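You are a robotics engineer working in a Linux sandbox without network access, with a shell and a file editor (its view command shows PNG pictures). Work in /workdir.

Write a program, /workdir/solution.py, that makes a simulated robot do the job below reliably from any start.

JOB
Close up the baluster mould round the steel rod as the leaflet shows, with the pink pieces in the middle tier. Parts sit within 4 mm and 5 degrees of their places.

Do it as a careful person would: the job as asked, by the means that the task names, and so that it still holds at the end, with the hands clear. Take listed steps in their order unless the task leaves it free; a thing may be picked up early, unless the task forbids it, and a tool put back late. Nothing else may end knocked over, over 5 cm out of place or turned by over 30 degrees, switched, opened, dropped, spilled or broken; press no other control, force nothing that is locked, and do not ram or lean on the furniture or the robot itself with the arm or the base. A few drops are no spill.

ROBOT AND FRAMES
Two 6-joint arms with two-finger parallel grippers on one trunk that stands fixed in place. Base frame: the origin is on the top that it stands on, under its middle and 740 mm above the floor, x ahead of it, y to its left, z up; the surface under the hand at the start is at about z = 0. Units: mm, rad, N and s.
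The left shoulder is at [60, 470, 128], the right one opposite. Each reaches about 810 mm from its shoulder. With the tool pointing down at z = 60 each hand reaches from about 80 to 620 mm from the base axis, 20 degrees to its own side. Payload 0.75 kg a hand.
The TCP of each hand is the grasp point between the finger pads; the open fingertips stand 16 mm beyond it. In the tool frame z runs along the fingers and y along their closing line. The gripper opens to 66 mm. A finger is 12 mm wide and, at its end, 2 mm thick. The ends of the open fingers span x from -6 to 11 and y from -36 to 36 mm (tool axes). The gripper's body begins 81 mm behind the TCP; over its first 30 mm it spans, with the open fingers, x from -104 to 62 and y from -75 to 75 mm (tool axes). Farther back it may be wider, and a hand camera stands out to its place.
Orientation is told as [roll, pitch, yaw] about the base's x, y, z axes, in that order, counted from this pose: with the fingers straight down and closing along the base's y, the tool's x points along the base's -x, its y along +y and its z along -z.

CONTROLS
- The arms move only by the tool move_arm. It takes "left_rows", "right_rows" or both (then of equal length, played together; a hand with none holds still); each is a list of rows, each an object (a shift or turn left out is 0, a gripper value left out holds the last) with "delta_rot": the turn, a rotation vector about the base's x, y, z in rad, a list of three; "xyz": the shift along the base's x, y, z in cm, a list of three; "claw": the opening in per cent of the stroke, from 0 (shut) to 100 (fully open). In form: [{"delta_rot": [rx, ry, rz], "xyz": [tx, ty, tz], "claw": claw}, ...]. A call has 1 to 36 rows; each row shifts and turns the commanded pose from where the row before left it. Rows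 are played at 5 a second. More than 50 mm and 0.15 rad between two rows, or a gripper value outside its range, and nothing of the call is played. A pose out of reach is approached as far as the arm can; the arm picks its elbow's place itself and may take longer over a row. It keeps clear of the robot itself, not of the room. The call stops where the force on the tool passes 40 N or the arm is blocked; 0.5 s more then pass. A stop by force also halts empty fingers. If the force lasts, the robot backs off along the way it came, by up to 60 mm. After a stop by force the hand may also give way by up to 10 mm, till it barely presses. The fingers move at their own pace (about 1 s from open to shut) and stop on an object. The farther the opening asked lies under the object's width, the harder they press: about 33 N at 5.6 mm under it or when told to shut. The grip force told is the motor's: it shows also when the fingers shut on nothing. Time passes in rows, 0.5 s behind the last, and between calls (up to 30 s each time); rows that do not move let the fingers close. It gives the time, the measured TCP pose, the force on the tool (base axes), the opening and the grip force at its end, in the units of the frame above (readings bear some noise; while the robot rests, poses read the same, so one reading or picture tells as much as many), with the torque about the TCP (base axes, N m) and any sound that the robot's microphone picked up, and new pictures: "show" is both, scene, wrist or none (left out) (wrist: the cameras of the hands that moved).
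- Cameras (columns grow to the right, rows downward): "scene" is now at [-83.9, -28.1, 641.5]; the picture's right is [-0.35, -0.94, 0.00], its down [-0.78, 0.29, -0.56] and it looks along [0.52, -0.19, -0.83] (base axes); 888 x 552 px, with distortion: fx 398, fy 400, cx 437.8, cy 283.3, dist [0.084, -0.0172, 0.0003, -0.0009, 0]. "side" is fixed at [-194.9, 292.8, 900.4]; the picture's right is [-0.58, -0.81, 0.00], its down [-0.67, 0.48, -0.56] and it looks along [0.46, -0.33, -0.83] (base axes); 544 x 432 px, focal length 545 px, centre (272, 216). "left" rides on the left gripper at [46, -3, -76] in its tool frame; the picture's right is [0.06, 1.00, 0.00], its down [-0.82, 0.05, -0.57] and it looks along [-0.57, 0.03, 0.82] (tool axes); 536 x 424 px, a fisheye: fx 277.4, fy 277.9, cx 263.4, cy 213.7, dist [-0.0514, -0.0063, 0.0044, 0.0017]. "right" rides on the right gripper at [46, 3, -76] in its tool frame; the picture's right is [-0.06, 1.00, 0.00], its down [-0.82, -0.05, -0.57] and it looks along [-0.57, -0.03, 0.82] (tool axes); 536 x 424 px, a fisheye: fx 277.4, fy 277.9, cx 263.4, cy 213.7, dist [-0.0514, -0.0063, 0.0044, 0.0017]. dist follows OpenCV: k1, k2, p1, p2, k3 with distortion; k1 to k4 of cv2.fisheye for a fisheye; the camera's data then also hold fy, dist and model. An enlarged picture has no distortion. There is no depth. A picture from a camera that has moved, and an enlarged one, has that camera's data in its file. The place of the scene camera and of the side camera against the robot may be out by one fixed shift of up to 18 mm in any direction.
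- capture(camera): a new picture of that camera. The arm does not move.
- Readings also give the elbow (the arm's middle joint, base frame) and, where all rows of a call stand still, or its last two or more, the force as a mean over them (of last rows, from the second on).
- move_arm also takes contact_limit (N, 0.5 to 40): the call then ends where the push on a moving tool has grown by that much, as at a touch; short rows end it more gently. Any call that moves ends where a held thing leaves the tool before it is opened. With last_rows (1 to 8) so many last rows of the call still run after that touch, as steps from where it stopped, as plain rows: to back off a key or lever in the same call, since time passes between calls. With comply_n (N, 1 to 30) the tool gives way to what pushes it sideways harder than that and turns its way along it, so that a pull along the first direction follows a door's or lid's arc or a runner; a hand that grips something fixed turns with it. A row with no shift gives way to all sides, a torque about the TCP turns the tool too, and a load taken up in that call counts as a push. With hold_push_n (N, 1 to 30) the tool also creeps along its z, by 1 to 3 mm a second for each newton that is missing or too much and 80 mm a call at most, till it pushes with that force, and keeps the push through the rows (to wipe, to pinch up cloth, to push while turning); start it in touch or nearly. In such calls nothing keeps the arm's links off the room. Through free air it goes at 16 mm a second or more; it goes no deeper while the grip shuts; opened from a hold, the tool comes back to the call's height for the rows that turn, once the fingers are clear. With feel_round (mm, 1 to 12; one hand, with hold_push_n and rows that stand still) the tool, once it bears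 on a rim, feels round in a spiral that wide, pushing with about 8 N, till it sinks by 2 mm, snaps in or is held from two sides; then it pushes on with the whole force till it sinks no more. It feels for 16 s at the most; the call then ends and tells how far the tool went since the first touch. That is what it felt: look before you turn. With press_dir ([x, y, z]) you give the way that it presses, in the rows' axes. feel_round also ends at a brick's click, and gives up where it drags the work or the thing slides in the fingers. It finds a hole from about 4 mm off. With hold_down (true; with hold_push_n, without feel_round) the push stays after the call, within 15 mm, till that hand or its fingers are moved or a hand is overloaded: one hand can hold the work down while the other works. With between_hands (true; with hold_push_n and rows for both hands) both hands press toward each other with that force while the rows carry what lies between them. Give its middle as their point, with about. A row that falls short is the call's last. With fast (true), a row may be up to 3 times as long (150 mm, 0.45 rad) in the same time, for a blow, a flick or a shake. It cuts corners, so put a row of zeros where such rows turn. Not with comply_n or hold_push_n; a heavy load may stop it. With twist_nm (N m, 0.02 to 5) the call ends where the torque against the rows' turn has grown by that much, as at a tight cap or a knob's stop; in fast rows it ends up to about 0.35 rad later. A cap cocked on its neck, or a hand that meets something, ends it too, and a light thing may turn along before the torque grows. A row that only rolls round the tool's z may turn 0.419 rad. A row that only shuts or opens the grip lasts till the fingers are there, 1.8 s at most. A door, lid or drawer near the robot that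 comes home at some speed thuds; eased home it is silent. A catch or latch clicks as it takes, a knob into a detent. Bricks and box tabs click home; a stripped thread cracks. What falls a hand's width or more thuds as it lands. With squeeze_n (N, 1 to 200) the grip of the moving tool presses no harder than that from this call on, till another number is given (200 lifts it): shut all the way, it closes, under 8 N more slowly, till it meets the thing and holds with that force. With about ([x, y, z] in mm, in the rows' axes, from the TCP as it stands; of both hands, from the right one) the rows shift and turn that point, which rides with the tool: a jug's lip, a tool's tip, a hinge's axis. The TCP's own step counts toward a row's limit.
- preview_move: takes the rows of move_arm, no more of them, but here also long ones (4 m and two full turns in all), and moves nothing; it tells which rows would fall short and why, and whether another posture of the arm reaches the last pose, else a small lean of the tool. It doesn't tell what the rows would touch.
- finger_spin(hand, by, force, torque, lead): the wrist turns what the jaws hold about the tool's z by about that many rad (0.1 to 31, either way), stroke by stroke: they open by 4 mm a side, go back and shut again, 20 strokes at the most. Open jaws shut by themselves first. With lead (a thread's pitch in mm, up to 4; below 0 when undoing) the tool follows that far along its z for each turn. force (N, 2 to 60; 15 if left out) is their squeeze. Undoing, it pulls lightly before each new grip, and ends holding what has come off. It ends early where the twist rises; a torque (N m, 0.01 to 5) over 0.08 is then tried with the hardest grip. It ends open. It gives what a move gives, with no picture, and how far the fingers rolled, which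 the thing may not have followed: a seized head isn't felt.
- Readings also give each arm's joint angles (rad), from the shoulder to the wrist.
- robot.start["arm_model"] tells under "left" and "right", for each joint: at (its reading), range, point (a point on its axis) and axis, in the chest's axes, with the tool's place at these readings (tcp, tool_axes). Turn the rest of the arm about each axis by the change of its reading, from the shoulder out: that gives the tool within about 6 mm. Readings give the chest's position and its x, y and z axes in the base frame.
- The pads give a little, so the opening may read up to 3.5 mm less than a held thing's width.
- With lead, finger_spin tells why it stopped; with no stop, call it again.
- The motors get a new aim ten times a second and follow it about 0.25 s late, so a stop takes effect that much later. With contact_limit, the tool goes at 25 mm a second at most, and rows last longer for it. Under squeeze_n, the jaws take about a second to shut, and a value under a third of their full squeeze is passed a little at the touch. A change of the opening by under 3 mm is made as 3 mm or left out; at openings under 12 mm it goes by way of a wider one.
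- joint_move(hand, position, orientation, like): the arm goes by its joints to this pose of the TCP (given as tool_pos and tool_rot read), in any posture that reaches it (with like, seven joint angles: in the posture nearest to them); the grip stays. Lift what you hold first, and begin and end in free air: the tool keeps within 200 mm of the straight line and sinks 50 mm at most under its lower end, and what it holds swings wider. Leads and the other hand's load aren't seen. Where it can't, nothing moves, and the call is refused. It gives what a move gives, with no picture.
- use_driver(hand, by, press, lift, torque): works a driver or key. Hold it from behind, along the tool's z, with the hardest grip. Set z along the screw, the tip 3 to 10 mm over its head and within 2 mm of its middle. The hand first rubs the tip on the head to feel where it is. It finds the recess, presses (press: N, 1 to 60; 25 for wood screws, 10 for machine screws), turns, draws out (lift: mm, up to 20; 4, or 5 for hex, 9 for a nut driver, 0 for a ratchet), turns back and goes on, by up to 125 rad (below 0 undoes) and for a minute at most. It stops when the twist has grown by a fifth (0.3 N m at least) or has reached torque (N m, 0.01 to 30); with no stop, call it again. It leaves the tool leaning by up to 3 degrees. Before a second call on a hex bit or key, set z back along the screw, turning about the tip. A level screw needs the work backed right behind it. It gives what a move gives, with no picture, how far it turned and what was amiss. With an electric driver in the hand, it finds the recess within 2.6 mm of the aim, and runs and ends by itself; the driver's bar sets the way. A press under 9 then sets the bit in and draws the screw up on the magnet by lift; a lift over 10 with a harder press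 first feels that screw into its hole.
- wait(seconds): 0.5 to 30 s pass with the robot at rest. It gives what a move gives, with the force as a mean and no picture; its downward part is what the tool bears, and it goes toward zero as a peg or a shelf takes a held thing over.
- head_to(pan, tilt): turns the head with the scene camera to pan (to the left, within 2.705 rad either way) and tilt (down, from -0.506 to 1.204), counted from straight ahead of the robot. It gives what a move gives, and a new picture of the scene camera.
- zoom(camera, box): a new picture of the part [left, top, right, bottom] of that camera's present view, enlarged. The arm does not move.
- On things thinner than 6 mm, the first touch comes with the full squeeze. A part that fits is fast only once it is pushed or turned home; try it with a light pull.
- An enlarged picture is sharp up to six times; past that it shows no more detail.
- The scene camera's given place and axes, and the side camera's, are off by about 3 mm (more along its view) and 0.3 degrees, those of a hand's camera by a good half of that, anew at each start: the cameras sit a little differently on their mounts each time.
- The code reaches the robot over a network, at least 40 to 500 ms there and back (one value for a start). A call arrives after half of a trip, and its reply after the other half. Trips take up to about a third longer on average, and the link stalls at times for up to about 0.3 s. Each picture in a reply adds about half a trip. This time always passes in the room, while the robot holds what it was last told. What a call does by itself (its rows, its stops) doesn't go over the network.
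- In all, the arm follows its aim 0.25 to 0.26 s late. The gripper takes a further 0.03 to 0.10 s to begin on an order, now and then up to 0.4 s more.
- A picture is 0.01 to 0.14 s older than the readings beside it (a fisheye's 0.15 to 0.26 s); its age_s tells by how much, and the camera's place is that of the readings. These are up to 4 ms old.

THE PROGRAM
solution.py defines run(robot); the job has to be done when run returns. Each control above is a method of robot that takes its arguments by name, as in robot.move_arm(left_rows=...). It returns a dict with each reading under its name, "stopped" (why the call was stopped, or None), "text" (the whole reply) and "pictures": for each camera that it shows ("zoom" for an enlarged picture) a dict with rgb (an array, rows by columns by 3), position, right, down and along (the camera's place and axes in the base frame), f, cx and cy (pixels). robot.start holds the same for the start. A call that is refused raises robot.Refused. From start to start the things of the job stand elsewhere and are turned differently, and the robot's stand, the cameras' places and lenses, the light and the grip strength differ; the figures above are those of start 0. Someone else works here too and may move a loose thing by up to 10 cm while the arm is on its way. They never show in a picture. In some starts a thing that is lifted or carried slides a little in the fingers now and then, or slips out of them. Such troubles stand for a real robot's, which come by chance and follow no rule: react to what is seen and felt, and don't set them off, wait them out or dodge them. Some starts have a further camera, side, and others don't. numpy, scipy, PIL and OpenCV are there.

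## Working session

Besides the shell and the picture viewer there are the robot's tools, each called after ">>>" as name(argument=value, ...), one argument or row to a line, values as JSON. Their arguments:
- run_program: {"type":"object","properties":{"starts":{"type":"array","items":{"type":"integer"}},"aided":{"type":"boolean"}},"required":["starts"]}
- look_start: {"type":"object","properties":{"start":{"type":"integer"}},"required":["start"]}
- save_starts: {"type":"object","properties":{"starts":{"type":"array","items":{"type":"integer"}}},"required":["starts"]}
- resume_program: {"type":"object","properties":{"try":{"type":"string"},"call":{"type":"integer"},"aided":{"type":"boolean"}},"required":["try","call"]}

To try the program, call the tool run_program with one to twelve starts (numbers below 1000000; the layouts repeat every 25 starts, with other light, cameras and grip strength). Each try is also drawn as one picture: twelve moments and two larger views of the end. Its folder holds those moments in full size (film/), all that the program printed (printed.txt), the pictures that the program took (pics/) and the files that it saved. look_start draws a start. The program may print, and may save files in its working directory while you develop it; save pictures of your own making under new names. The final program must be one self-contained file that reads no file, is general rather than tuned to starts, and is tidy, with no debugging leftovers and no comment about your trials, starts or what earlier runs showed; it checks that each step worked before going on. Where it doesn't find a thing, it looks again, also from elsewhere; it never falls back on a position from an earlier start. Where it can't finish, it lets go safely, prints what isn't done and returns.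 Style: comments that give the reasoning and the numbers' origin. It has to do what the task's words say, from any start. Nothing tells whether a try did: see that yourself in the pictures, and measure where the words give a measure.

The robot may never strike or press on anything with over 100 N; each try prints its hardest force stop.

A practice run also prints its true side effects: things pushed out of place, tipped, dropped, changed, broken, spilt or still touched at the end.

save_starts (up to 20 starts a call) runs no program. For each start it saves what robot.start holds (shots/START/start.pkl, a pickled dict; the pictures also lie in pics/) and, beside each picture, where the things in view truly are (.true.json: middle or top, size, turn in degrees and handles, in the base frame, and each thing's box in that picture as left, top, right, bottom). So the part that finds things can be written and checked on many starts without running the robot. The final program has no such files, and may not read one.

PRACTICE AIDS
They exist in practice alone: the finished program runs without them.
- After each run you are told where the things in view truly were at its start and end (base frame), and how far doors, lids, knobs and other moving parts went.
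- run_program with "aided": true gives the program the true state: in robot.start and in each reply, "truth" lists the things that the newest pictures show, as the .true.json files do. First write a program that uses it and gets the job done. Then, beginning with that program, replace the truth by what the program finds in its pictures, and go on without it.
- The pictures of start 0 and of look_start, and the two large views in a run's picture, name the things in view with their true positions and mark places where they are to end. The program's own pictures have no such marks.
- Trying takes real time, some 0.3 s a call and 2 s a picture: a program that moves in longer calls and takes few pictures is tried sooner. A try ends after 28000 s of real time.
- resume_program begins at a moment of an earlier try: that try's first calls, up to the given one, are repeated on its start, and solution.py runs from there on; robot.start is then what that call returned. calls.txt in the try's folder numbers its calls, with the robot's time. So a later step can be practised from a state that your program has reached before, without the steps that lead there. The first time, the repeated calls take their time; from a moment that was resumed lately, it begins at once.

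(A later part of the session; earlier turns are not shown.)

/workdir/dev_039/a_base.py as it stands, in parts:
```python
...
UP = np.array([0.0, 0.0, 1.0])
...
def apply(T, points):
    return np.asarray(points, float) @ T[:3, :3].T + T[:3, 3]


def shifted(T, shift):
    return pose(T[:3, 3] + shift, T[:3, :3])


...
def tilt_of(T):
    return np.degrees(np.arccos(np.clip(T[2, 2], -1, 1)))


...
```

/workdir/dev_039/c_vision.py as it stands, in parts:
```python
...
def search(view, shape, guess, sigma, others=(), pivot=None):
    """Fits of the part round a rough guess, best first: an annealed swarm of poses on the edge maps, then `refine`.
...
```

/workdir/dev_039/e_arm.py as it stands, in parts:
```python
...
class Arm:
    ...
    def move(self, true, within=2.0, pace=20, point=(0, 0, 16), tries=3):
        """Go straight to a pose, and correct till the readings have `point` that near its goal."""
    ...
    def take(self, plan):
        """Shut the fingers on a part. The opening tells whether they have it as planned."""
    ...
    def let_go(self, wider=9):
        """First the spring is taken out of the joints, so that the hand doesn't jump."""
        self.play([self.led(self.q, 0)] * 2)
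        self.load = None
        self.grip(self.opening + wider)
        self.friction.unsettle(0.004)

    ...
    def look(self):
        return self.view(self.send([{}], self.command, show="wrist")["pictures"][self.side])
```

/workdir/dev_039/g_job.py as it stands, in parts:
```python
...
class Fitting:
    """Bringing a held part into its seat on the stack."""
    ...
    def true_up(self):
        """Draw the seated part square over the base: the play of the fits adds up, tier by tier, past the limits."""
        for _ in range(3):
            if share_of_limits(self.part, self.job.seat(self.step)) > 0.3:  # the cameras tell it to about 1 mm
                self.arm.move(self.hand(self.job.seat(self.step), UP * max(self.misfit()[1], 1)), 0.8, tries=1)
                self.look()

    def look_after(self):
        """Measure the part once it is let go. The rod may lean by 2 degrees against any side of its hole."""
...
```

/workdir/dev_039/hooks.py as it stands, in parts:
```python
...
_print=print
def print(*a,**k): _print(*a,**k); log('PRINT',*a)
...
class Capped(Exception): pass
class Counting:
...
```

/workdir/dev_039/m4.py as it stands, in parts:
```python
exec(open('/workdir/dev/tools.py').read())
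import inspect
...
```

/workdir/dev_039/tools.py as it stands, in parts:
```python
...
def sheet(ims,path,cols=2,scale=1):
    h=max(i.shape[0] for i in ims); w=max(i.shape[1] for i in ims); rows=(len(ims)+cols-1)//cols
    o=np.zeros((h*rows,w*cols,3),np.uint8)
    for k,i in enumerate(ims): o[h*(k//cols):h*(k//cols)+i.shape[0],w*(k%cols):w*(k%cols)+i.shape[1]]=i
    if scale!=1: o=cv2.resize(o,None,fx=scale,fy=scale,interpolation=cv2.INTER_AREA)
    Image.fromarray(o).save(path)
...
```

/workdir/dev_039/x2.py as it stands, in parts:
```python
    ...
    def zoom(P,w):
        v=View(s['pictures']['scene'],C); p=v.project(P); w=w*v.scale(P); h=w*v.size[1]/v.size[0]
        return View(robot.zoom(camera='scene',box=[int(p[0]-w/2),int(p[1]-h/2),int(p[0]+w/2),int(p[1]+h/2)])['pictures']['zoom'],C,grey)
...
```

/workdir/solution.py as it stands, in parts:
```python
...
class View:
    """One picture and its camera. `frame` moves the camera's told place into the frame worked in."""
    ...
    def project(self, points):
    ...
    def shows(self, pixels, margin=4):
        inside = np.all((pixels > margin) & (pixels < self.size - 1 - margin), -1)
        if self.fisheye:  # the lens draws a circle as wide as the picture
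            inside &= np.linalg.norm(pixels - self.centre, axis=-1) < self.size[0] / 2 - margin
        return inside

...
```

View /workdir/runs/040_start203/film.png

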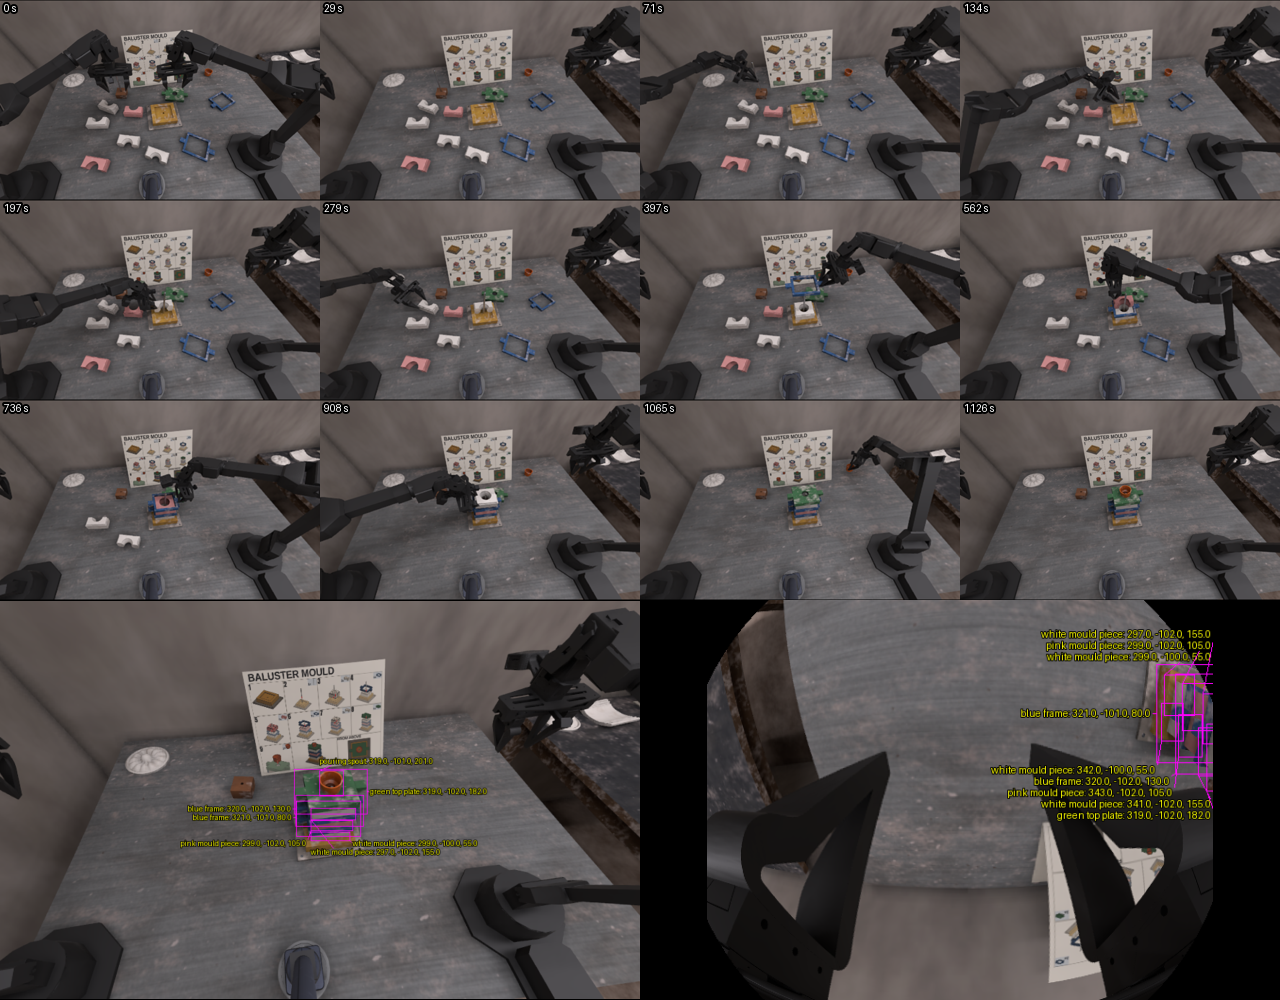

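```bash
cd /workdir && cat dev/tools.py && cat mont.sh && cat > /tmp/rod.py <<'E'
import sys,glob,json,os
import numpy as np
from PIL import Image
exec(open('/workdir/solution.py').read())
def load(p):
    d=json.load(open(p+'.json')); d['rgb']=np.array(Image.open(p+'.png').convert('RGB')); return d
run=sys.argv[1]; bx,by=float(sys.argv[2]),float(sys.argv[3])
files=sorted((f[:-4] for f in glob.glob(run+'/pics/*zoom.png')),key=lambda f:int(os.path.basename(f).split('_')[0]))
print(len(files)); print(json.load(open(files[0]+'.json')))
for f in files:
    v=View(load(f))
    px=v.project(np.array([[bx,by,40.],[bx,by,120],[bx,by,200]]))
    print(os.path.basename(f),v.shows(px).astype(int),round(v.focal[0]),end=' | ')
E
python3 /tmp/rod.py runs/040_start203 320 -100 | fold -w 220 | head -70
```

```text
import sys,json,glob,time
from PIL import Image
for f in sorted(glob.glob('/workdir/dev/[a-z]_*.py')): exec(compile(open(f).read(),f,'exec'))
np.set_printoptions(precision=2,suppress=True,linewidth=200)
def load(path):
    c=json.load(open(path+'.json')); c={k:(np.array(v) if isinstance(v,list) else v) for k,v in c.items()}
    c['rgb']=np.array(Image.open(path+'.png').convert('RGB')); return c
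def draw(view,items,others=(),k=1,gamma=1.0):
    im=(255*(view.rgb/255.)**gamma).astype(np.uint8)
    im=cv2.resize(im,None,fx=k,fy=k,interpolation=cv2.INTER_CUBIC)
    for shape,T in items:
        e=Edges(view,shape,T,[o for o in list(others)+list(items) if o[1] is not T],apply(T,shape.middle))
        if not len(e.pixels): continue
        off,st=e.peaks(4); ok=(st*np.exp(-.5*off**2)).max(1)>0.4
        for p,o in zip(e.pixels,ok): cv2.circle(im,tuple(np.round(((p+.5)*k-.5)*16).astype(int)),16,(0,255,0) if o else (255,0,0),-1,cv2.LINE_AA,4)
    return im
def sheet(ims,path,cols=2,scale=1):
    h=max(i.shape[0] for i in ims); w=max(i.shape[1] for i in ims); rows=(len(ims)+cols-1)//cols
    o=np.zeros((h*rows,w*cols,3),np.uint8)
    for k,i in enumerate(ims): o[h*(k//cols):h*(k//cols)+i.shape[0],w*(k%cols):w*(k%cols)+i.shape[1]]=i
    if scale!=1: o=cv2.resize(o,None,fx=scale,fy=scale,interpolation=cv2.INTER_AREA)
    Image.fromarray(o).save(path)
def ps(T): return f"{T[:3,3]} rot{np.degrees(Rotation.from_matrix(T[:3,:3]).as_euler('ZYX')[::-1])}"
#!/bin/bash
# mont.sh run n1 n2 ... : stack overlays
d=$1; shift
python3 - "$d" "$@" <<'P'
import sys,glob
from PIL import Image, ImageDraw
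d=glob.glob('/workdir/runs/'+sys.argv[1]+'*')[0]
ims=[]
for n in sys.argv[2:]:
    im=Image.open(f'{d}/o{int(n):04d}.jpg'); ImageDraw.Draw(im).text((5,5),n,fill=(255,255,0)); ims.append(im)
cols=1 if len(ims)<=2 else 2; w=max(i.width for i in ims); h=max(i.height for i in ims)
o=Image.new('RGB',(w*cols,h*((len(ims)+cols-1)//cols)))
for k,i in enumerate(ims): o.paste(i,(w*(k%cols),h*(k//cols)))
if cols==2: o=o.resize((o.width*2//3,o.height*2//3),Image.LANCZOS)
o.save('/workdir/v/t.jpg',quality=90)
P
178
{'position': [-76.0, -12.3, 645.6], 'right': [-0.1449, -0.9895, 0.0], 'down': [-0.7912, 0.1158, -0.6004], 'along': [0.5941, -0.087, -0.7997], 'f': 2146.5, 'cx': 343.8, 'cy': 90.4, 'age_s': 0.041}
006_zoom [1 1 0] 2146 | 008_zoom [0 0 0] 2201 | 009_zoom [0 0 0] 2216 | 010_zoom [0 0 0] 2220 | 011_zoom [0 0 0] 2216 | 012_zoom [0 0 0] 2205 | 014_zoom [0 0 0] 2199 | 015_zoom [0 0 0] 2236 | 016_zoom [0 0 0] 2213 | 017_
zoom [0 0 0] 1847 | 018_zoom [1 1 1] 2203 | 020_zoom [0 0 0] 2211 | 021_zoom [0 0 0] 2205 | 022_zoom [0 0 0] 2215 | 023_zoom [0 0 0] 2215 | 024_zoom [0 0 0] 2222 | 025_zoom [0 0 0] 2236 | 026_zoom [0 0 0] 2199 | 028_zoom
 [0 0 0] 2211 | 029_zoom [0 0 0] 1831 | 030_zoom [1 1 1] 2203 | 031_zoom [0 0 0] 2211 | 032_zoom [0 0 0] 2094 | 039_zoom [0 0 0] 2094 | 043_zoom [0 0 0] 2094 | 048_zoom [0 0 0] 2094 | 054_zoom [0 0 0] 1886 | 058_zoom [1 
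1 1] 1966 | 063_zoom [1 1 1] 2085 | 071_zoom [1 1 1] 2174 | 076_zoom [1 1 1] 2175 | 080_zoom [1 1 1] 2175 | 081_zoom [0 0 0] 2205 | 082_zoom [0 0 0] 2215 | 083_zoom [0 0 0] 2215 | 084_zoom [0 0 0] 2222 | 085_zoom [0 0 0]
 2236 | 086_zoom [0 0 0] 2199 | 087_zoom [0 0 0] 2211 | 088_zoom [0 0 0] 1831 | 090_zoom [1 1 1] 2203 | 091_zoom [0 0 0] 2211 | 099_zoom [0 0 0] 2215 | 104_zoom [0 0 0] 2215 | 109_zoom [0 0 0] 2215 | 113_zoom [0 0 0] 221
4 | 117_zoom [1 1 1] 2199 | 123_zoom [1 1 1] 2199 | 128_zoom [1 1 0] 2199 | 131_zoom [1 1 0] 2199 | 137_zoom [1 1 1] 2199 | 143_zoom [1 1 0] 2199 | 149_zoom [1 1 0] 2199 | 150_zoom [0 0 0] 2205 | 151_zoom [0 0 0] 2215 | 
152_zoom [0 0 0] 2222 | 153_zoom [0 0 0] 2236 | 154_zoom [0 0 0] 2199 | 155_zoom [0 0 0] 2211 | 156_zoom [0 0 0] 1831 | 157_zoom [1 1 1] 2203 | 158_zoom [0 0 0] 2211 | 164_zoom [0 0 0] 2205 | 167_zoom [0 0 0] 2205 | 173_
zoom [0 0 0] 2205 | 177_zoom [0 0 0] 2205 | 181_zoom [1 0 0] 2203 | 185_zoom [1 1 0] 2199 | 191_zoom [1 1 0] 2201 | 197_zoom [1 1 0] 2201 | 198_zoom [0 0 0] 2215 | 199_zoom [0 0 0] 2222 | 200_zoom [0 0 0] 2236 | 201_zoom
 [0 0 0] 2199 | 202_zoom [0 0 0] 2211 | 203_zoom [0 0 0] 1831 | 204_zoom [1 1 1] 2203 | 205_zoom [0 0 0] 2211 | 212_zoom [0 0 0] 2211 | 216_zoom [0 0 0] 2211 | 222_zoom [0 0 0] 2211 | 228_zoom [0 0 0] 2215 | 232_zoom [0 
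1 1] 2204 | 238_zoom [1 1 0] 2145 | 241_zoom [1 1 0] 2153 | 247_zoom [1 1 0] 2201 | 252_zoom [1 1 0] 2199 | 253_zoom [0 0 0] 2215 | 254_zoom [0 0 0] 2222 | 256_zoom [0 0 0] 2236 | 257_zoom [0 0 0] 2199 | 258_zoom [0 0 0]
 1831 | 259_zoom [1 1 1] 2203 | 260_zoom [0 0 0] 2211 | 267_zoom [0 0 0] 2199 | 270_zoom [0 0 0] 2199 | 275_zoom [0 0 0] 2199 | 281_zoom [0 0 0] 2199 | 285_zoom [0 1 1] 2205 | 288_zoom [1 1 1] 2078 | 294_zoom [1 1 1] 219
9 | 299_zoom [1 1 1] 2199 | 300_zoom [0 0 0] 2215 | 301_zoom [0 0 0] 2222 | 302_zoom [0 0 0] 2236 | 303_zoom [0 0 0] 1831 | 304_zoom [1 1 1] 2203 | 305_zoom [0 0 0] 2211 | 312_zoom [0 0 0] 2236 | 315_zoom [0 0 0] 2236 | 
319_zoom [0 0 0] 2236 | 323_zoom [0 0 0] 2230 | 326_zoom [1 1 0] 2203 | 331_zoom [1 1 1] 2199 | 335_zoom [1 1 1] 2199 | 340_zoom [1 1 0] 2199 | 341_zoom [0 0 0] 2215 | 342_zoom [0 0 0] 2222 | 343_zoom [0 0 0] 1831 | 344_
zoom [1 1 1] 2203 | 345_zoom [0 0 0] 2211 | 352_zoom [0 0 0] 1831 | 355_zoom [0 0 0] 1831 | 360_zoom [0 0 0] 1831 | 368_zoom [0 0 0] 1766 | 371_zoom [0 1 1] 2204 | 377_zoom [1 1 1] 2064 | 383_zoom [1 1 1] 2189 | 386_zoom
 [1 1 1] 2175 | 389_zoom [1 1 1] 2189 | 392_zoom [1 1 1] 2199 | 397_zoom [1 1 1] 2197 | 398_zoom [0 0 0] 2215 | 399_zoom [0 0 0] 2222 | 400_zoom [1 1 1] 2203 | 401_zoom [0 0 0] 2211 | 408_zoom [0 0 0] 2222 | 411_zoom [0 
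0 0] 2222 | 414_zoom [0 0 0] 2222 | 418_zoom [0 0 0] 2216 | 421_zoom [0 1 1] 2204 | 425_zoom [1 1 1] 1984 | 432_zoom [1 1 1] 2085 | 437_zoom [1 1 1] 2199 | 438_zoom [0 0 0] 2215 | 439_zoom [1 1 1] 2203 | 440_zoom [0 0 0]
 2211 | 445_zoom [0 0 0] 2215 | 450_zoom [0 0 0] 2215 | 453_zoom [0 0 0] 2215 | 457_zoom [0 0 0] 2220 | 460_zoom [1 1 0] 2199 | 466_zoom [1 1 1] 2104 | 472_zoom [1 1 1] 2104 | 476_zoom [1 1 1] 2104 | 481_zoom [1 1 1] 219
9 | 482_zoom [1 1 1] 2203 | 483_zoom [0 0 0] 2211 | 489_zoom [1 1 1] 2203 | 493_zoom [1 1 1] 2203 | 498_zoom [1 1 1] 2203 | 505_zoom [0 1 1] 2205 | 508_zoom [0 1 1] 2184 | 514_zoom [1 1 1] 1943 | 519_zoom [1 1 1] 2079 | 
524_zoom [1 1 1] 2199 | 525_zoom [0 0 0] 2211 | 530_zoom [0 0 0] 2211 | 533_zoom [0 0 0] 2211 | 538_zoom [0 0 0] 2211 | 545_zoom [0 0 0] 2213 | 548_zoom [0 0 1] 2203 | 552_zoom [1 1 1] 2131 | 557_zoom [1 1 1] 2199 | 560_
zoom [1 1 1] 2201 | 565_zoom [0 1 1] 2201 | 568_zoom [0 0 0] 2203 | 569_zoom [0 1 1] 2201 | 
```

```bash
cd /workdir && cat > /tmp/rod.py <<'E'
exec(open('/workdir/dev/tools.py').read())
import os
run=sys.argv[1]; bx,by=float(sys.argv[2]),float(sys.argv[3]); out=sys.argv[4]
files=sorted((f[:-4] for f in glob.glob(run+'/pics/*zoom.png')),key=lambda f:int(os.path.basename(f).split('_')[0]))
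ims=[]
for f in files:
    v=View(load(f))
    px=v.project(np.array([[bx,by,200.]]))[0]
    if not v.shows(px[None],-10)[0]: continue
    k=2200/v.focal[0]
    M=np.array([[k,0,60-k*px[0]],[0,k,70-k*px[1]]])
    im=cv2.warpAffine(v.rgb,M,(120,200)); im=(255*(im/255.)**0.7).astype(np.uint8)
    cv2.drawMarker(im,(60,70),(0,255,0),cv2.MARKER_CROSS,8)
    cv2.putText(im,os.path.basename(f)[:3],(2,12),0,0.45,(255,255,0))
    ims.append(im)
sheet(ims,out,cols=12)
E
python3 /tmp/rod.py runs/040_start203 320 -100 v/a.png; python3 /tmp/rod.py runs/040_start207 320 -100 v/b.png
```

```text
(no output)
```

View /workdir/v/a.png

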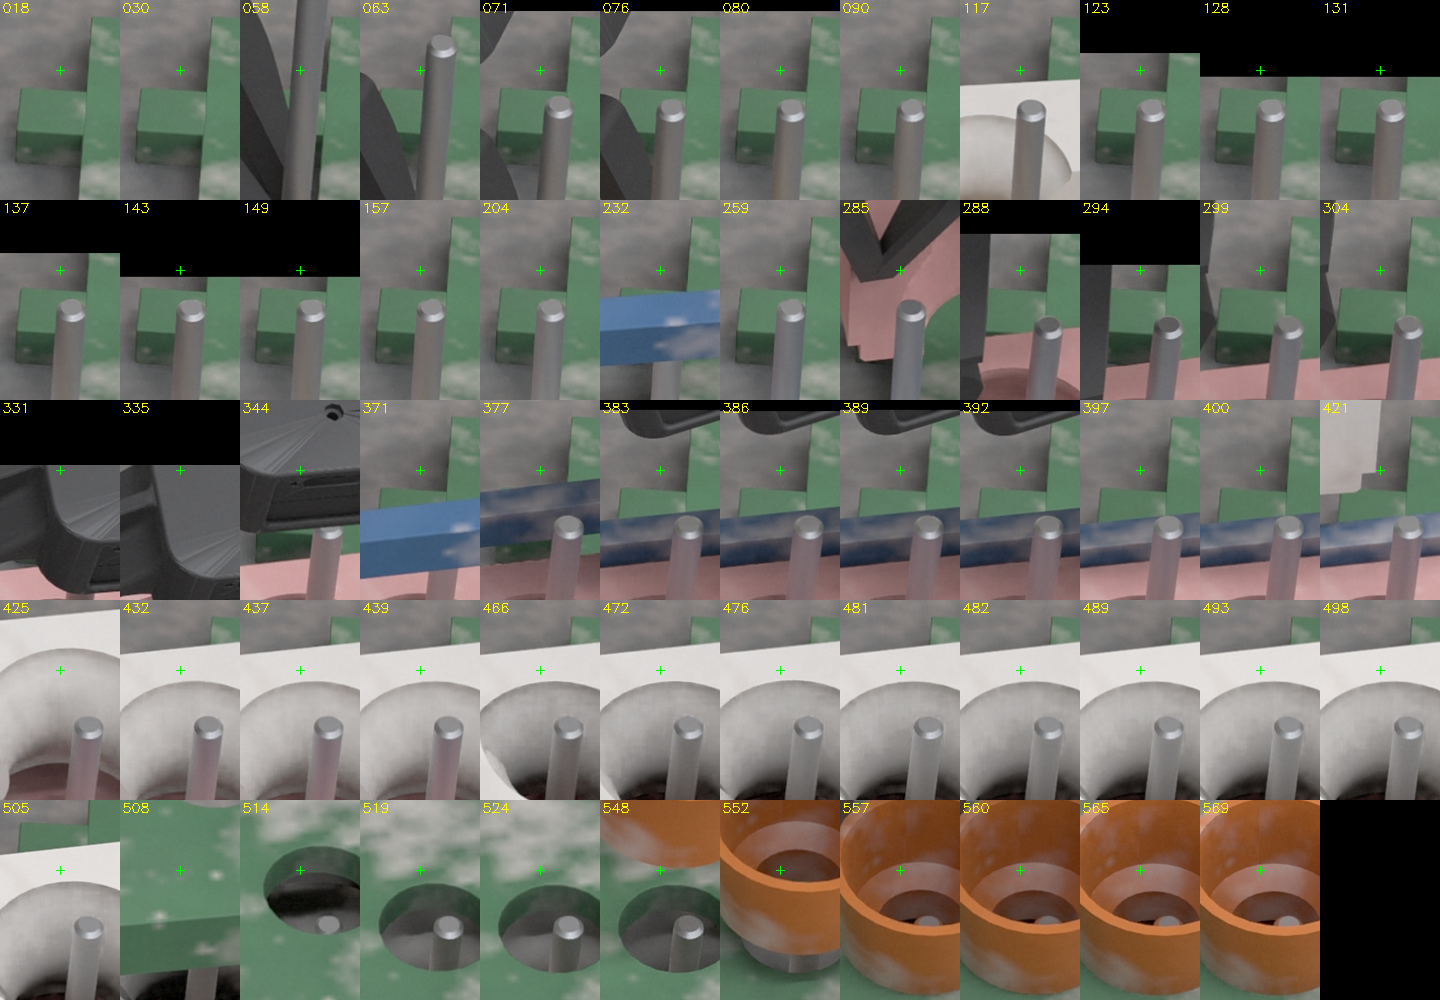

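View /workdir/v/b.png

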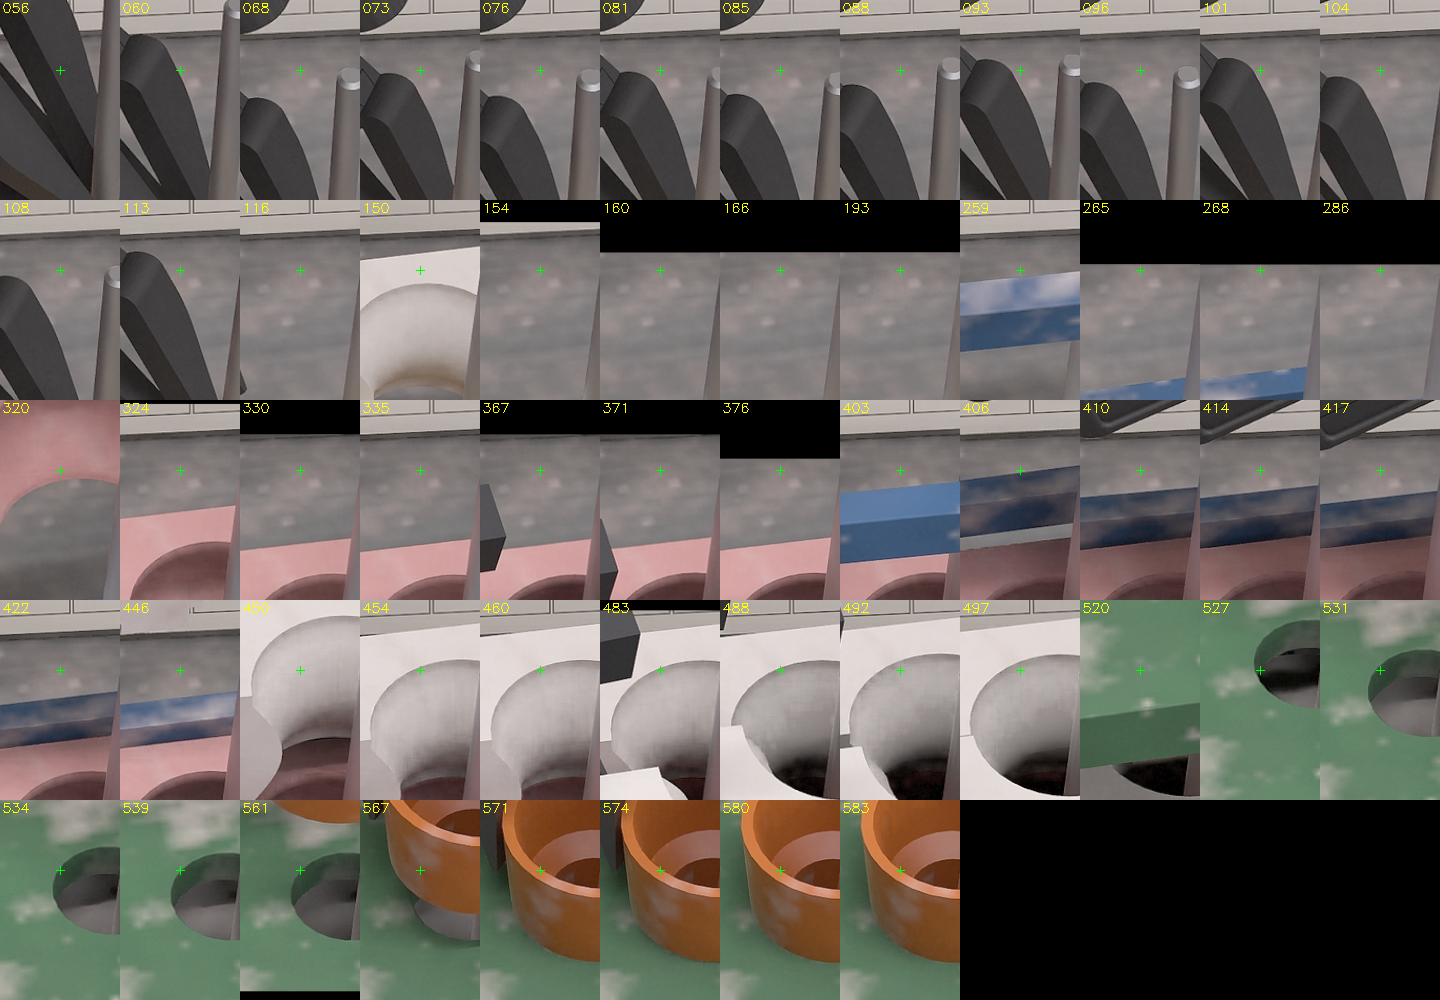

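```bash
cd /workdir && head -c 900 shots/100/pics/000_scene.true.json 2>/dev/null || ls shots/100 shots/100/pics; echo; cat > /tmp/m.py <<'E'
exec(open('/workdir/dev/tools.py').read())
import os
run=sys.argv[1]; ims=[]
for n in sys.argv[2:]:
    f=glob.glob(f'{run}/pics/{int(n):03d}_*.png')[0]
    im=np.array(Image.open(f).convert('RGB')); im=(255*(im/255.)**0.75).astype(np.uint8)
    im=cv2.resize(im,None,fx=424/im.shape[0],fy=424/im.shape[0],interpolation=cv2.INTER_AREA)
    cv2.putText(im,os.path.basename(f),(4,16),0,0.55,(255,255,0)); ims.append(im)
sheet(ims,'/workdir/v/a.png',cols=2)
E
ls runs/040_start203/pics | grep -E '^28[0-9].*png'; python3 /tmp/m.py runs/040_start203 284 285 287 288; cat dev/hooks.py
```

```text
{"time_s": 0.0, "things": [{"name": "steel rod", "centre": [453.0, 177.0, 101.0], "size": [8.0, 8.0, 190.0], "yaw": -101.0, "tilt": 0, "foot_top_z": [6.0, 196.0], "box": [253, 167, 290, 230]}, {"name": "white mould piece", "centre": [126.0, -16.0, 25.0], "size": [100.0, 44.0, 50.0], "yaw": -124.0, "tilt": 0, "foot_top_z": [0.0, 50.0], "box": [374, 328, 435, 376]}, {"name": "white mould piece", "centre": [362.0, 252.0, 25.0], "size": [100.0, 44.0, 50.0], "yaw": 79.0, "tilt": 0, "foot_top_z": [0.0, 50.0], "box": [219, 256, 284, 287]}, {"name": "blue frame", "centre": [97.0, -261.0, 8.0], "size": [164.0, 102.0, 15.0], "yaw": -132.0, "tilt": 0, "foot_top_z": [0.0, 15.0], "box": [494, 305, 583, 380]}, {"name": "pink mould piece", "centre": [173.0, 273.0, 25.0], "size": [100.0, 44.0, 50.0], "yaw": -91.0, "tilt": 0, "foot_top_z": [0.0, 50.0], "box": [197, 344, 272, 388]}, {"name": "pink mould p
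280_right.png
281_zoom.png
284_right.png
285_zoom.png
287_right.png
288_zoom.png


# ---- development hooks
from PIL import Image
import warnings; warnings.simplefilter('ignore')
import time as _time, pickle, traceback
_REC=open('rec.pkl','wb')
np.set_printoptions(precision=1,suppress=True,linewidth=200)
def ps(T): return f"{T[:3,3]} r{np.degrees(Rotation.from_matrix(T[:3,:3]).as_euler('ZYX')[::-1])}"
def dd(A,B): return between(A,B)*[1,1,1,57.3,57.3,57.3]
_LOG=open('log.txt','w'); _N=[0]; _J=[None]; _S={'settles':[],'fit':None,'plan':None,'fits':None}
def log(*a): _print(f"[{_N[0]} t{max(a_.reply['time_s'] for a_ in _J[0].arms):.0f}]" if _J[0] else '',*a,file=_LOG,flush=True)
_print=print
def print(*a,**k): _print(*a,**k); log('PRINT',*a)
def overlay(view,items,others):
    im=view.rgb.copy()
    for shape,T in items:
        e=Edges(view,shape,T,[o for o in others+items if o[1] is not T],apply(T,shape.middle))
        if not len(e.pixels): continue
        off,st=e.peaks(4); ok=(st*np.exp(-.5*off**2)).max(1)>0.4
        for p,o in zip(e.pixels,ok): cv2.circle(im,tuple(np.round(p*16).astype(int)),9,(0,255,0) if o else (255,0,0),-1,cv2.LINE_AA,4)
    return im
def wrapm(cls,name):
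    def deco(f):
        old=getattr(cls,name); setattr(cls,name,lambda self,*a,**k: f(old,self,*a,**k))
    return deco
_T0=_time.time(); CAP=4500
class Capped(Exception): pass
class Counting:
    def __init__(s,r): s._r=r; s.start=r.start; s.Refused=r.Refused
    def __getattr__(s,n):
        f=getattr(s._r,n)
        def g(**k):
            if _time.time()-_T0>CAP: raise Capped()
            _N[0]+=1; r=f(**k)
            if n in('move_arm','wait'): pickle.dump((_N[0],n,k,{a:b for a,b in r.items() if a not in('pictures',)},[a.command for a in _J[0].arms]),_REC); _REC.flush()
            if r.get('sound'): log('SOUND',r['sound'])
            return r
        return g
SHAPES=dict(WHITE=WHITE,PINK=PINK,FRAME=FRAME,PLATE=PLATE,BASE=BASE,SPOUT=SPOUT,ROD=ROD,HOLDER=HOLDER,LEAFLET=LEAFLET)
class _P(pickle.Pickler):
    def persistent_id(s,o):
        if isinstance(o,Counting): return 'robot'
        if isinstance(o,Shape): return next(k for k,v in SHAPES.items() if v is o)
def _flat(o): return {k:v for k,v in o.__dict__.items()}
def checkpoint(job,extra=None):
    """state as plain data"""
    nm=lambda p:(p.name,next(k for k,v in SHAPES.items() if v is p.shape),p.T)
    strip=lambda pic:{k:(v[:,:,:]*0 if k=='rgb' else v) for k,v in pic.items()}
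    d=dict(n=_N[0],lists={k:[nm(p) for p in getattr(job,k)] for k in('others','loose','stack')},extra=extra,
           head=dict(frame=job.head.frame,home=job.head.home,angles=job.head.angles,grey=job.head.grey,picture=strip(job.head.picture),first=strip(job.head.first)),
           arms=[dict(fr=_flat(a.friction),chain=_flat(a.chain),load=job.loose.index(a.load) if a.load else None,own={k:({x:y for x,y in v.items() if x!='pictures'} if k=='reply' else v) for k,v in a.__dict__.items() if k not in('robot','chain','friction','load')}) for a in job.arms])
    import gzip; pickle.dump(d,gzip.open(f'cp{_N[0]:04d}.gz','wb',1))
def restore(robot,path):
    import gzip; d=pickle.load(gzip.open(path)); job=object.__new__(Job); r=Counting(robot); _N[0]=d['n']
    def mk(c,a): o=object.__new__(c); o.__dict__.update(a); return o
    job.head=mk(Head,dict(d['head'],robot=r)); job.arms=[mk(Arm,dict(a['own'],robot=r,chain=mk(Chain,a['chain']),friction=mk(Friction,a['fr']))) for a in d['arms']]
    for k,v in d['lists'].items(): setattr(job,k,[Part(n,SHAPES[s],T) for n,s,T in v])
    for a,x in zip(job.arms,d['arms']): a.load=None if x['load'] is None else job.loose[x['load']]
    job.plan=None; _J[0]=job; return job,d['extra']
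@wrapm(Job,'__init__')
def _(old,self,robot): old(self,Counting(robot)); _J[0]=self
@wrapm(Job,'take_stock')
def _(old,self,*a):
    try: old(self,*a)
    finally: log('STOCK',' | '.join(f"{t.name} {t.T[:3,3]} {np.degrees(yaw_of(t.T)):.0f}"+(f" TILT {t.T[2,:3]}" if tilt_of(t.T)>2 and t.shape is not LEAFLET else '') for t in self.others+self.loose+self.stack[:1]))
@wrapm(Job,'choose')
def _(old,self,step,failed):
    checkpoint(self); t0=_time.process_time(); r=old(self,step,failed); log(f'  choose {_time.process_time()-t0:.1f}s'); return r
@wrapm(Job,'rehearse')
def _(old,self,plan):
    r=old(self,plan)
    if r<2: log('  REHEARSE',r,plan.part.name,plan.arm.side,f'{plan.cost:.1f}',plan.grasp[:3,3])
    return r
@wrapm(Job,'trace')
def _(old,self,part):
    old(self,part); log('TRACE',part.name,'stack' if part in self.stack else 'loose' if part in self.loose else 'lost',ps(part.T))
@wrapm(Job,'still_there')
def _(old,self,part):
    _S['fits']=None; r=old(self,part); f=_S['fits']
    if f and (not r or f[0].support<0.68): log('  there?',part.name,r,f'{f[0].support:.2f}/{f[0].count}')
    return r
_refine=refine
def refine(*a,**k): r=_refine(*a,**k); _S['fits']=r[1]; return r
@wrapm(Job,'settle')
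def _(old,self,arm,wrist,scene,free,marks,*a):
    r=old(self,arm,wrist,scene,free,marks,*a); _S['settles'].append((r,wrist,scene,list(free),list(marks),_S['fits'],arm.true,{t:t.T for t in self.things})); return r
def _sight(old,self,arm,*a,**k):
    _S['settles']=[]; t0=_time.process_time(); part=a[0] if isinstance(a[0],Part) else arm.load
    try: return old(self,arm,*a,**k)
    finally:
      if _S['settles']:
        (merit,own,found,hand),wrist,scene,free,marks,fits,before,poses=max(_S['settles'],key=lambda s:s[0][0]); T=found[part]; cpu=_time.process_time()-t0
        B=lambda ts:[(t.shape,found.get(t,poses[t])) for t in ts]
        a=overlay(scene,B(free),B([t for t in poses if t not in free])+arm.bodies(hand,arm.opening))
        b=overlay(wrist.moved(hand@inv(before)),B(free+marks),B([t for t in poses if t not in free+marks])+[(Hand(arm.opening,()),hand)])
        o=np.zeros((max(a.shape[0],b.shape[0]),a.shape[1]+b.shape[1],3),np.uint8); o[:a.shape[0],:a.shape[1]]=a; o[:b.shape[0],a.shape[1]:]=b
        Image.fromarray(o).save(f'o{_N[0]:04d}.jpg',quality=85)
        p=_S['plan']; F=_S['fit']; extra=''
        if arm.load:
            extra=f"in{dd(p.grasp,inv(T)@hand)}"
            if F is not None:
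                S=F.seat()@F.turn; f=corners(part.shape).mean(0); extra+=f" OFF{apply(T,f)-apply(S,f)}{dd(S,T)[3:]}"+''.join(f" n{(found[t]-poses[t])[:2,3]}" for t in free[1:])
        elif F is not None: S=F.seat()@p.turn; f=corners(part.shape).mean(0); extra=f'REST{apply(T,f)-apply(S,f)}{dd(S,T)[3:]}'
        elif p is not None: extra=f"off{dd(T@p.grasp,hand)} moved{dd(poses[part],T)[[0,1,5]]}"
        log(f"  see x{len(_S['settles'])} {cpu:.1f}s m{merit:.2f}",' '.join(f'{f.support*100:.0f}/{f.count}' for f in fits),'dh',dd(before,hand),extra)
wrapm(Job,'sight_loose')(_sight); wrapm(Job,'sight_held')(_sight)
@wrapm(Arm,'move')
def _(old,self,true,*a,**k):
    n=_N[0]; r=old(self,true,*a,**k); log('  move',_N[0]-n,np.round(self.miss(true,k.get('point',(0,0,16))),1)); return r
@wrapm(Arm,'wriggle')
def _(old,self,true,sway,point):
    r=old(self,true,sway,point); F=_S['fit']; S=F.seat()@F.turn; f=apply(S,corners(F.shape).mean(0))
    log(f'  wrig {sway:.1f} aim',apply(true,point)-f,'got',apply(self.true,point)-f,dd(true,self.true)[3:],'F',np.round(self.reply[self.side+'_ft_force'])); return r
@wrapm(Arm,'grip')
def _(old,self,*a,**k): old(self,*a,**k); log('  grip',self.opening)
@wrapm(Job,'travel')
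def _(old,self,arm,goal,*a,**k):
    old(self,arm,goal,*a,**k); log('  travel',arm.side,'miss',dd(arm.chain.forward(goal),arm.read)[:3],'q',np.round(arm.q,2).tolist())
@wrapm(Job,'pick')
def _(old,self,plan):
    _S['plan']=plan; _S['fit']=None; G=plan.grasp
    log('PICK' if plan.step else f'SHIFT to {ps(plan.seat)}',plan.part.name,plan.arm.side,f"lean{np.degrees(np.arccos(-G[2,2])):.0f}{'u' if G[2,0]>0 else 'd'} cost{plan.cost:.1f}",ps(plan.start),'entry',plan.entry); old(self,plan)
@wrapm(Fitting,'carry_out')
def _(old,self):
    p=self.plan; job=self.job; _S['fit']=self; _S['plan']=p
    checkpoint(job,dict(arm=job.arms.index(p.arm),part=job.loose.index(p.part),rest=(p.grasp,p.start,p.seat,p.turn,p.entry))); log('PLACE',self.step.name)
    try: old(self)
    finally: _S['fit']=None
    f=corners(self.shape).mean(0); S=job.seat(self.step)@p.turn
    log('PLACED',self.step.name,apply(p.part.T,f)-apply(S,f),dd(S,p.part.T)[3:])
_search=search
def search(view,shape,guess,*a):
    r=_search(view,shape,guess,*a)
    if _S.get('finding'): log('   cand',shape.colour,ps(guess),'->',f'{r[0].support:.2f}/{r[0].count}',ps(r[0].T))
    return r
@wrapm(Job,'find')
def _(old,self,*a,**k):
    _S['finding']=True
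    try: return old(self,*a,**k)
    finally: _S['finding']=False
_run=run
def run(robot):
    t0=_time.time()
    try: _run(robot)
    except Capped: pass
    except Exception as e: log(traceback.format_exc()); _print('CRASH',repr(e)[:200])
    finally: print('left',len(_J[0].steps_left),'calls',_N[0],'real',round(_time.time()-t0),'cpu',round(_time.process_time()))
```

View /workdir/v/a.png

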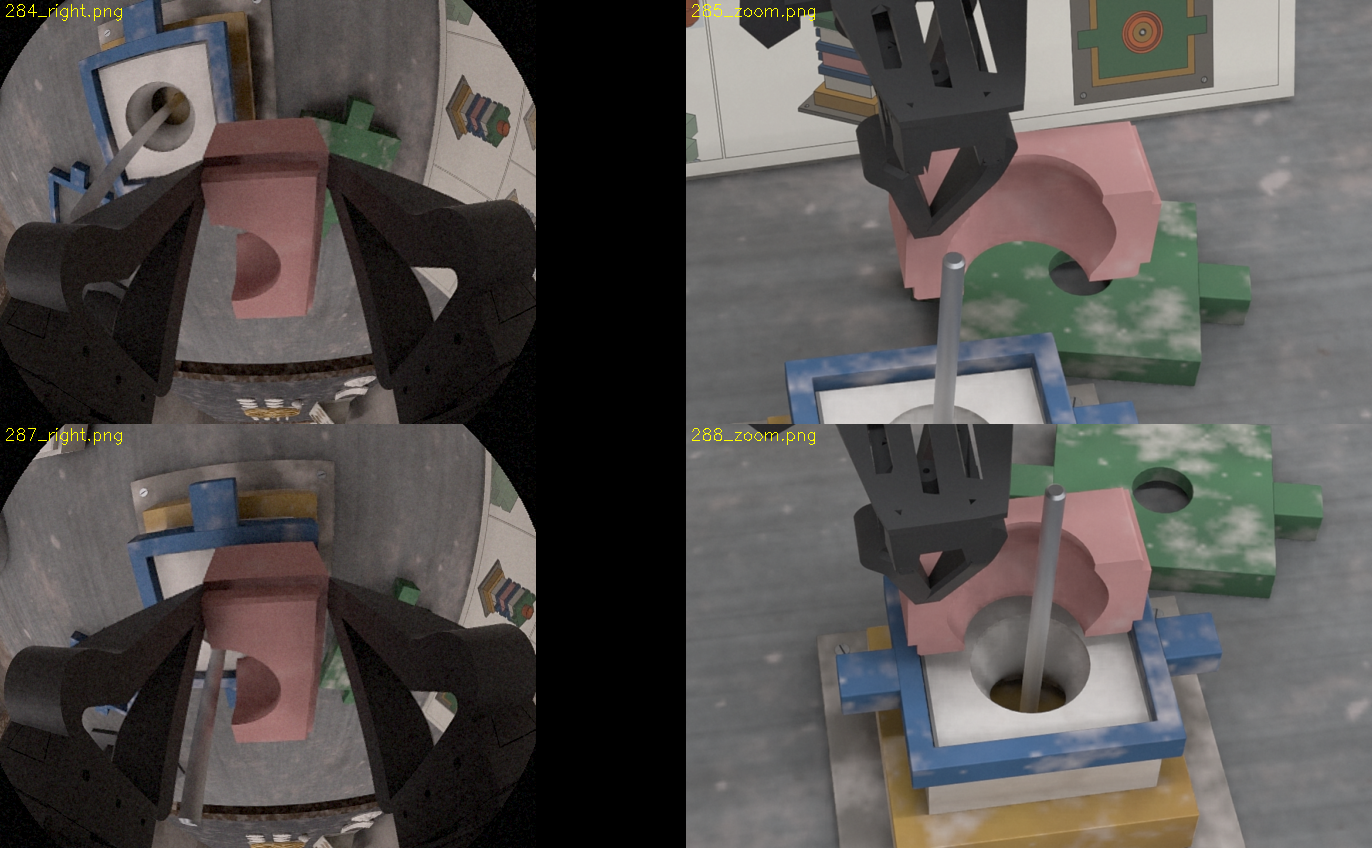

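```bash
cd /workdir && cat > /tmp/l.py <<'E'
import glob,re,numpy as np
out=[]
for f in sorted(glob.glob('/workdir/runs/0[123]*/log.txt')):
    L=open(f).read().split('\n'); on=False; seq=[]
    for l in L:
        if 'PLACE rod' in l: on=True
        if 'PLACED rod' in l or 'PICK' in l: on=False
        if on:
            m=re.search(r'REST\[([^\]]*)\]\[([^\]]*)\]',l)
            if m: seq.append('R(%s)'%','.join(m.group(2).split()[:2]))
    if seq and int(f.split('/')[3][:3])>=14: print(f.split('/')[3],' '.join(seq[:-1]))
E
python3 /tmp/l.py | awk 'NF>2' | cut -c1-170; python3 /tmp/l.py | wc -l
```

```text
017_start2 R(-0.2,-0.1) R(-0.2,-0.1) R(-0.2,-0.1) R(0.,1.7)
017_start3 R(0.3,-0.4) R(-1.5,0.) R(-1.5,1.1) R(0.3,-0.3) R(0.3,-0.2) R(0.3,-0.4) R(1.4,1.4) R(0.3,-0.3) R(0.3,-0.1) R(0.3,-0.2) R(0.4,-0.3) R(0.2,-0.2) R(0.3,-0.2) R(0.3
017_start4 R(-0.,-0.3) R(-0.,-0.2) R(-0.1,-0.3) R(-0.,-0.2) R(-0.,-0.1) R(1.2,1.1) R(-0.,-0.9) R(2.1,-2.2) R(1.9,-1.7) R(-0.,-0.3) R(0.,0.1) R(0.,-0.) R(0.1,-0.1) R(-0.,0
018_start1 R(-1.6,1.5) R(-1.9,-1.9) R(0.,0.2)
018_start6 R(1.2,-1.) R(0.1,0.4)
019_start33 R(-0.2,-1.8) R(0.,-0.1)
019_start36 R(1.7,-0.5) R(0.,-0.3)
020_start26 R(-2.,0.7) R(-0.3,0.1)
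020_start32 R(-0.7,-1.9) R(0.1,0.1)
020_start50 R(1.2,1.3) R(-0.2,0.1)
021_start59 R(1.1,-0.1) R(-0.3,0.)
023_start84 R(1.9,0.8) R(-0.,0.1)
024_start59 R(-2.2,-0.6) R(1.5,-1.3) R(1.5,-1.8) R(-0.2,0.)
026_start61 R(2.,-2.) R(0.1,-0.1)
028_start28 R(-1.3,2.) R(-0.2,0.)
028_start51 R(1.6,0.5) R(-1.8,-1.8) R(0.1,2.) R(-0.3,0.1)
032_start20 R(2.,-2.) R(0.,-0.)
032_start95 R(-2.,-1.9) R(-0.7,-1.7) R(-0.6,2.4) R(0.1,0.1)
47
```

```bash
cd /workdir && cat > /tmp/rod2.py <<'E'
exec(open('/workdir/dev/tools.py').read())
import os
ims=[]
for run in sorted(glob.glob('/workdir/runs/0*')):
    if int(os.path.basename(run)[:3])<19: continue
    files=sorted((f[:-4] for f in glob.glob(run+'/pics/*zoom.png')),key=lambda f:int(os.path.basename(f).split('_')[0]))
    if len(files)<120: continue
    for f in files[::-1][:40]:
        v=View(load(f)); hsv=cv2.cvtColor(v.rgb,cv2.COLOR_RGB2HSV)
        green=(hsv[...,0]>45)&(hsv[...,0]<85)&(hsv[...,1]>50); orange=(hsv[...,0]>4)&(hsv[...,0]<16)&(hsv[...,1]>160)
        blue=(hsv[...,0]>95)&(hsv[...,0]<120)&(hsv[...,1]>70)
        if green.mean()>0.12 and orange.mean()<0.002 and blue.mean()>0.01:
            g=cv2.morphologyEx(green.astype(np.uint8),cv2.MORPH_CLOSE,np.ones((9,9)))
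            n,lab,st,c=cv2.connectedComponentsWithStats(g); k=1+st[1:,4].argmax(); x,y,w,h,_=st[k]
            cx,cy=x+w/2,y+h*0.42
            im=cv2.warpAffine(v.rgb,np.array([[1,0,80-cx],[0,1,70-cy]]),(160,140)); im=(255*(im/255.)**0.7).astype(np.uint8)
            cv2.putText(im,os.path.basename(run).replace('start',''),(2,12),0,0.45,(255,255,0)); ims.append(im); break
sheet(ims,'/workdir/v/a.png',cols=9); print(len(ims))
E
python3 /tmp/rod2.py
```

```text
27
```

View /workdir/v/a.png

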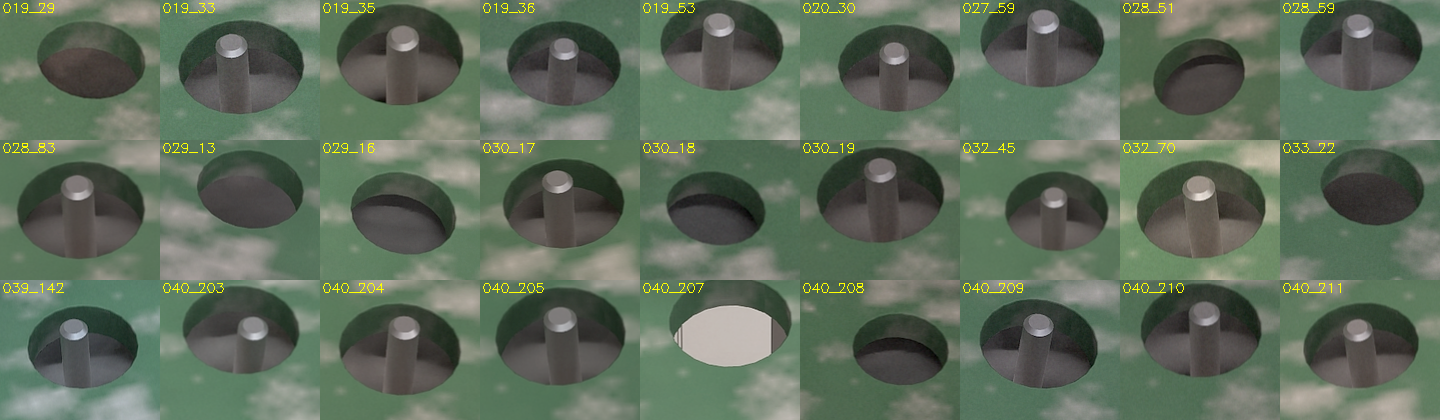

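```bash
cd /workdir && cat > dev/t7.py <<'E'

# rod only: repeated releases from a low and a high grip, with the truth beside the measure
_TR=[None]
_g=Counting.__getattr__
def _ga(s,n):
    f=_g(s,n)
    def g(**k):
        r=f(**k); t=r.get('truth')
        if t:
            for x in (t['things'] if isinstance(t,dict) else t):
                if x['name']=='steel rod': _TR[0]=(x['centre'],x['tilt'])
        return r
    return g
Counting.__getattr__=_ga
def stand_rod(self):
    arm=self.arm; base=self.job.stack[0].T; low=self.plan
    tips=apply(low.grasp,(0,0,16))[2]; high=low._replace(grasp=shifted(low.grasp,UP*(165-tips)))
    out=[]
    for k,plan in enumerate([low]*4+[high]*4):
        if not arm.load:
            if k==4:
                arm.move(self.part.T@plan.grasp,1.5,pace=10); self.look_after(); arm.move(self.part.T@plan.grasp,1.5,pace=10)
            arm.take(plan); self.look()
        self.true_up(); held=tilt_of(self.part.T); tt=_TR[0]
        arm.let_go(20); self.look_after()
        c,t=_TR[0]; off=np.array(c[:2])-np.round(base[:2,3]/50 if 0 else [50*round((base[0,3]-20)/50)+20,50*round(base[1,3]/50)])
        out.append(f"{'LH'[k//4]} {held:.1f}/{tt[1]}>{tilt_of(self.part.T):.1f}/{t}({off[0]:.0f},{off[1]:.0f})")
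    _print(arm.side,' | '.join(out)); raise Capped()
Fitting.stand_rod=stand_rod
E
./build.sh dev/hooks.py dev/t7.py
```

```text
2179 solution.py
```

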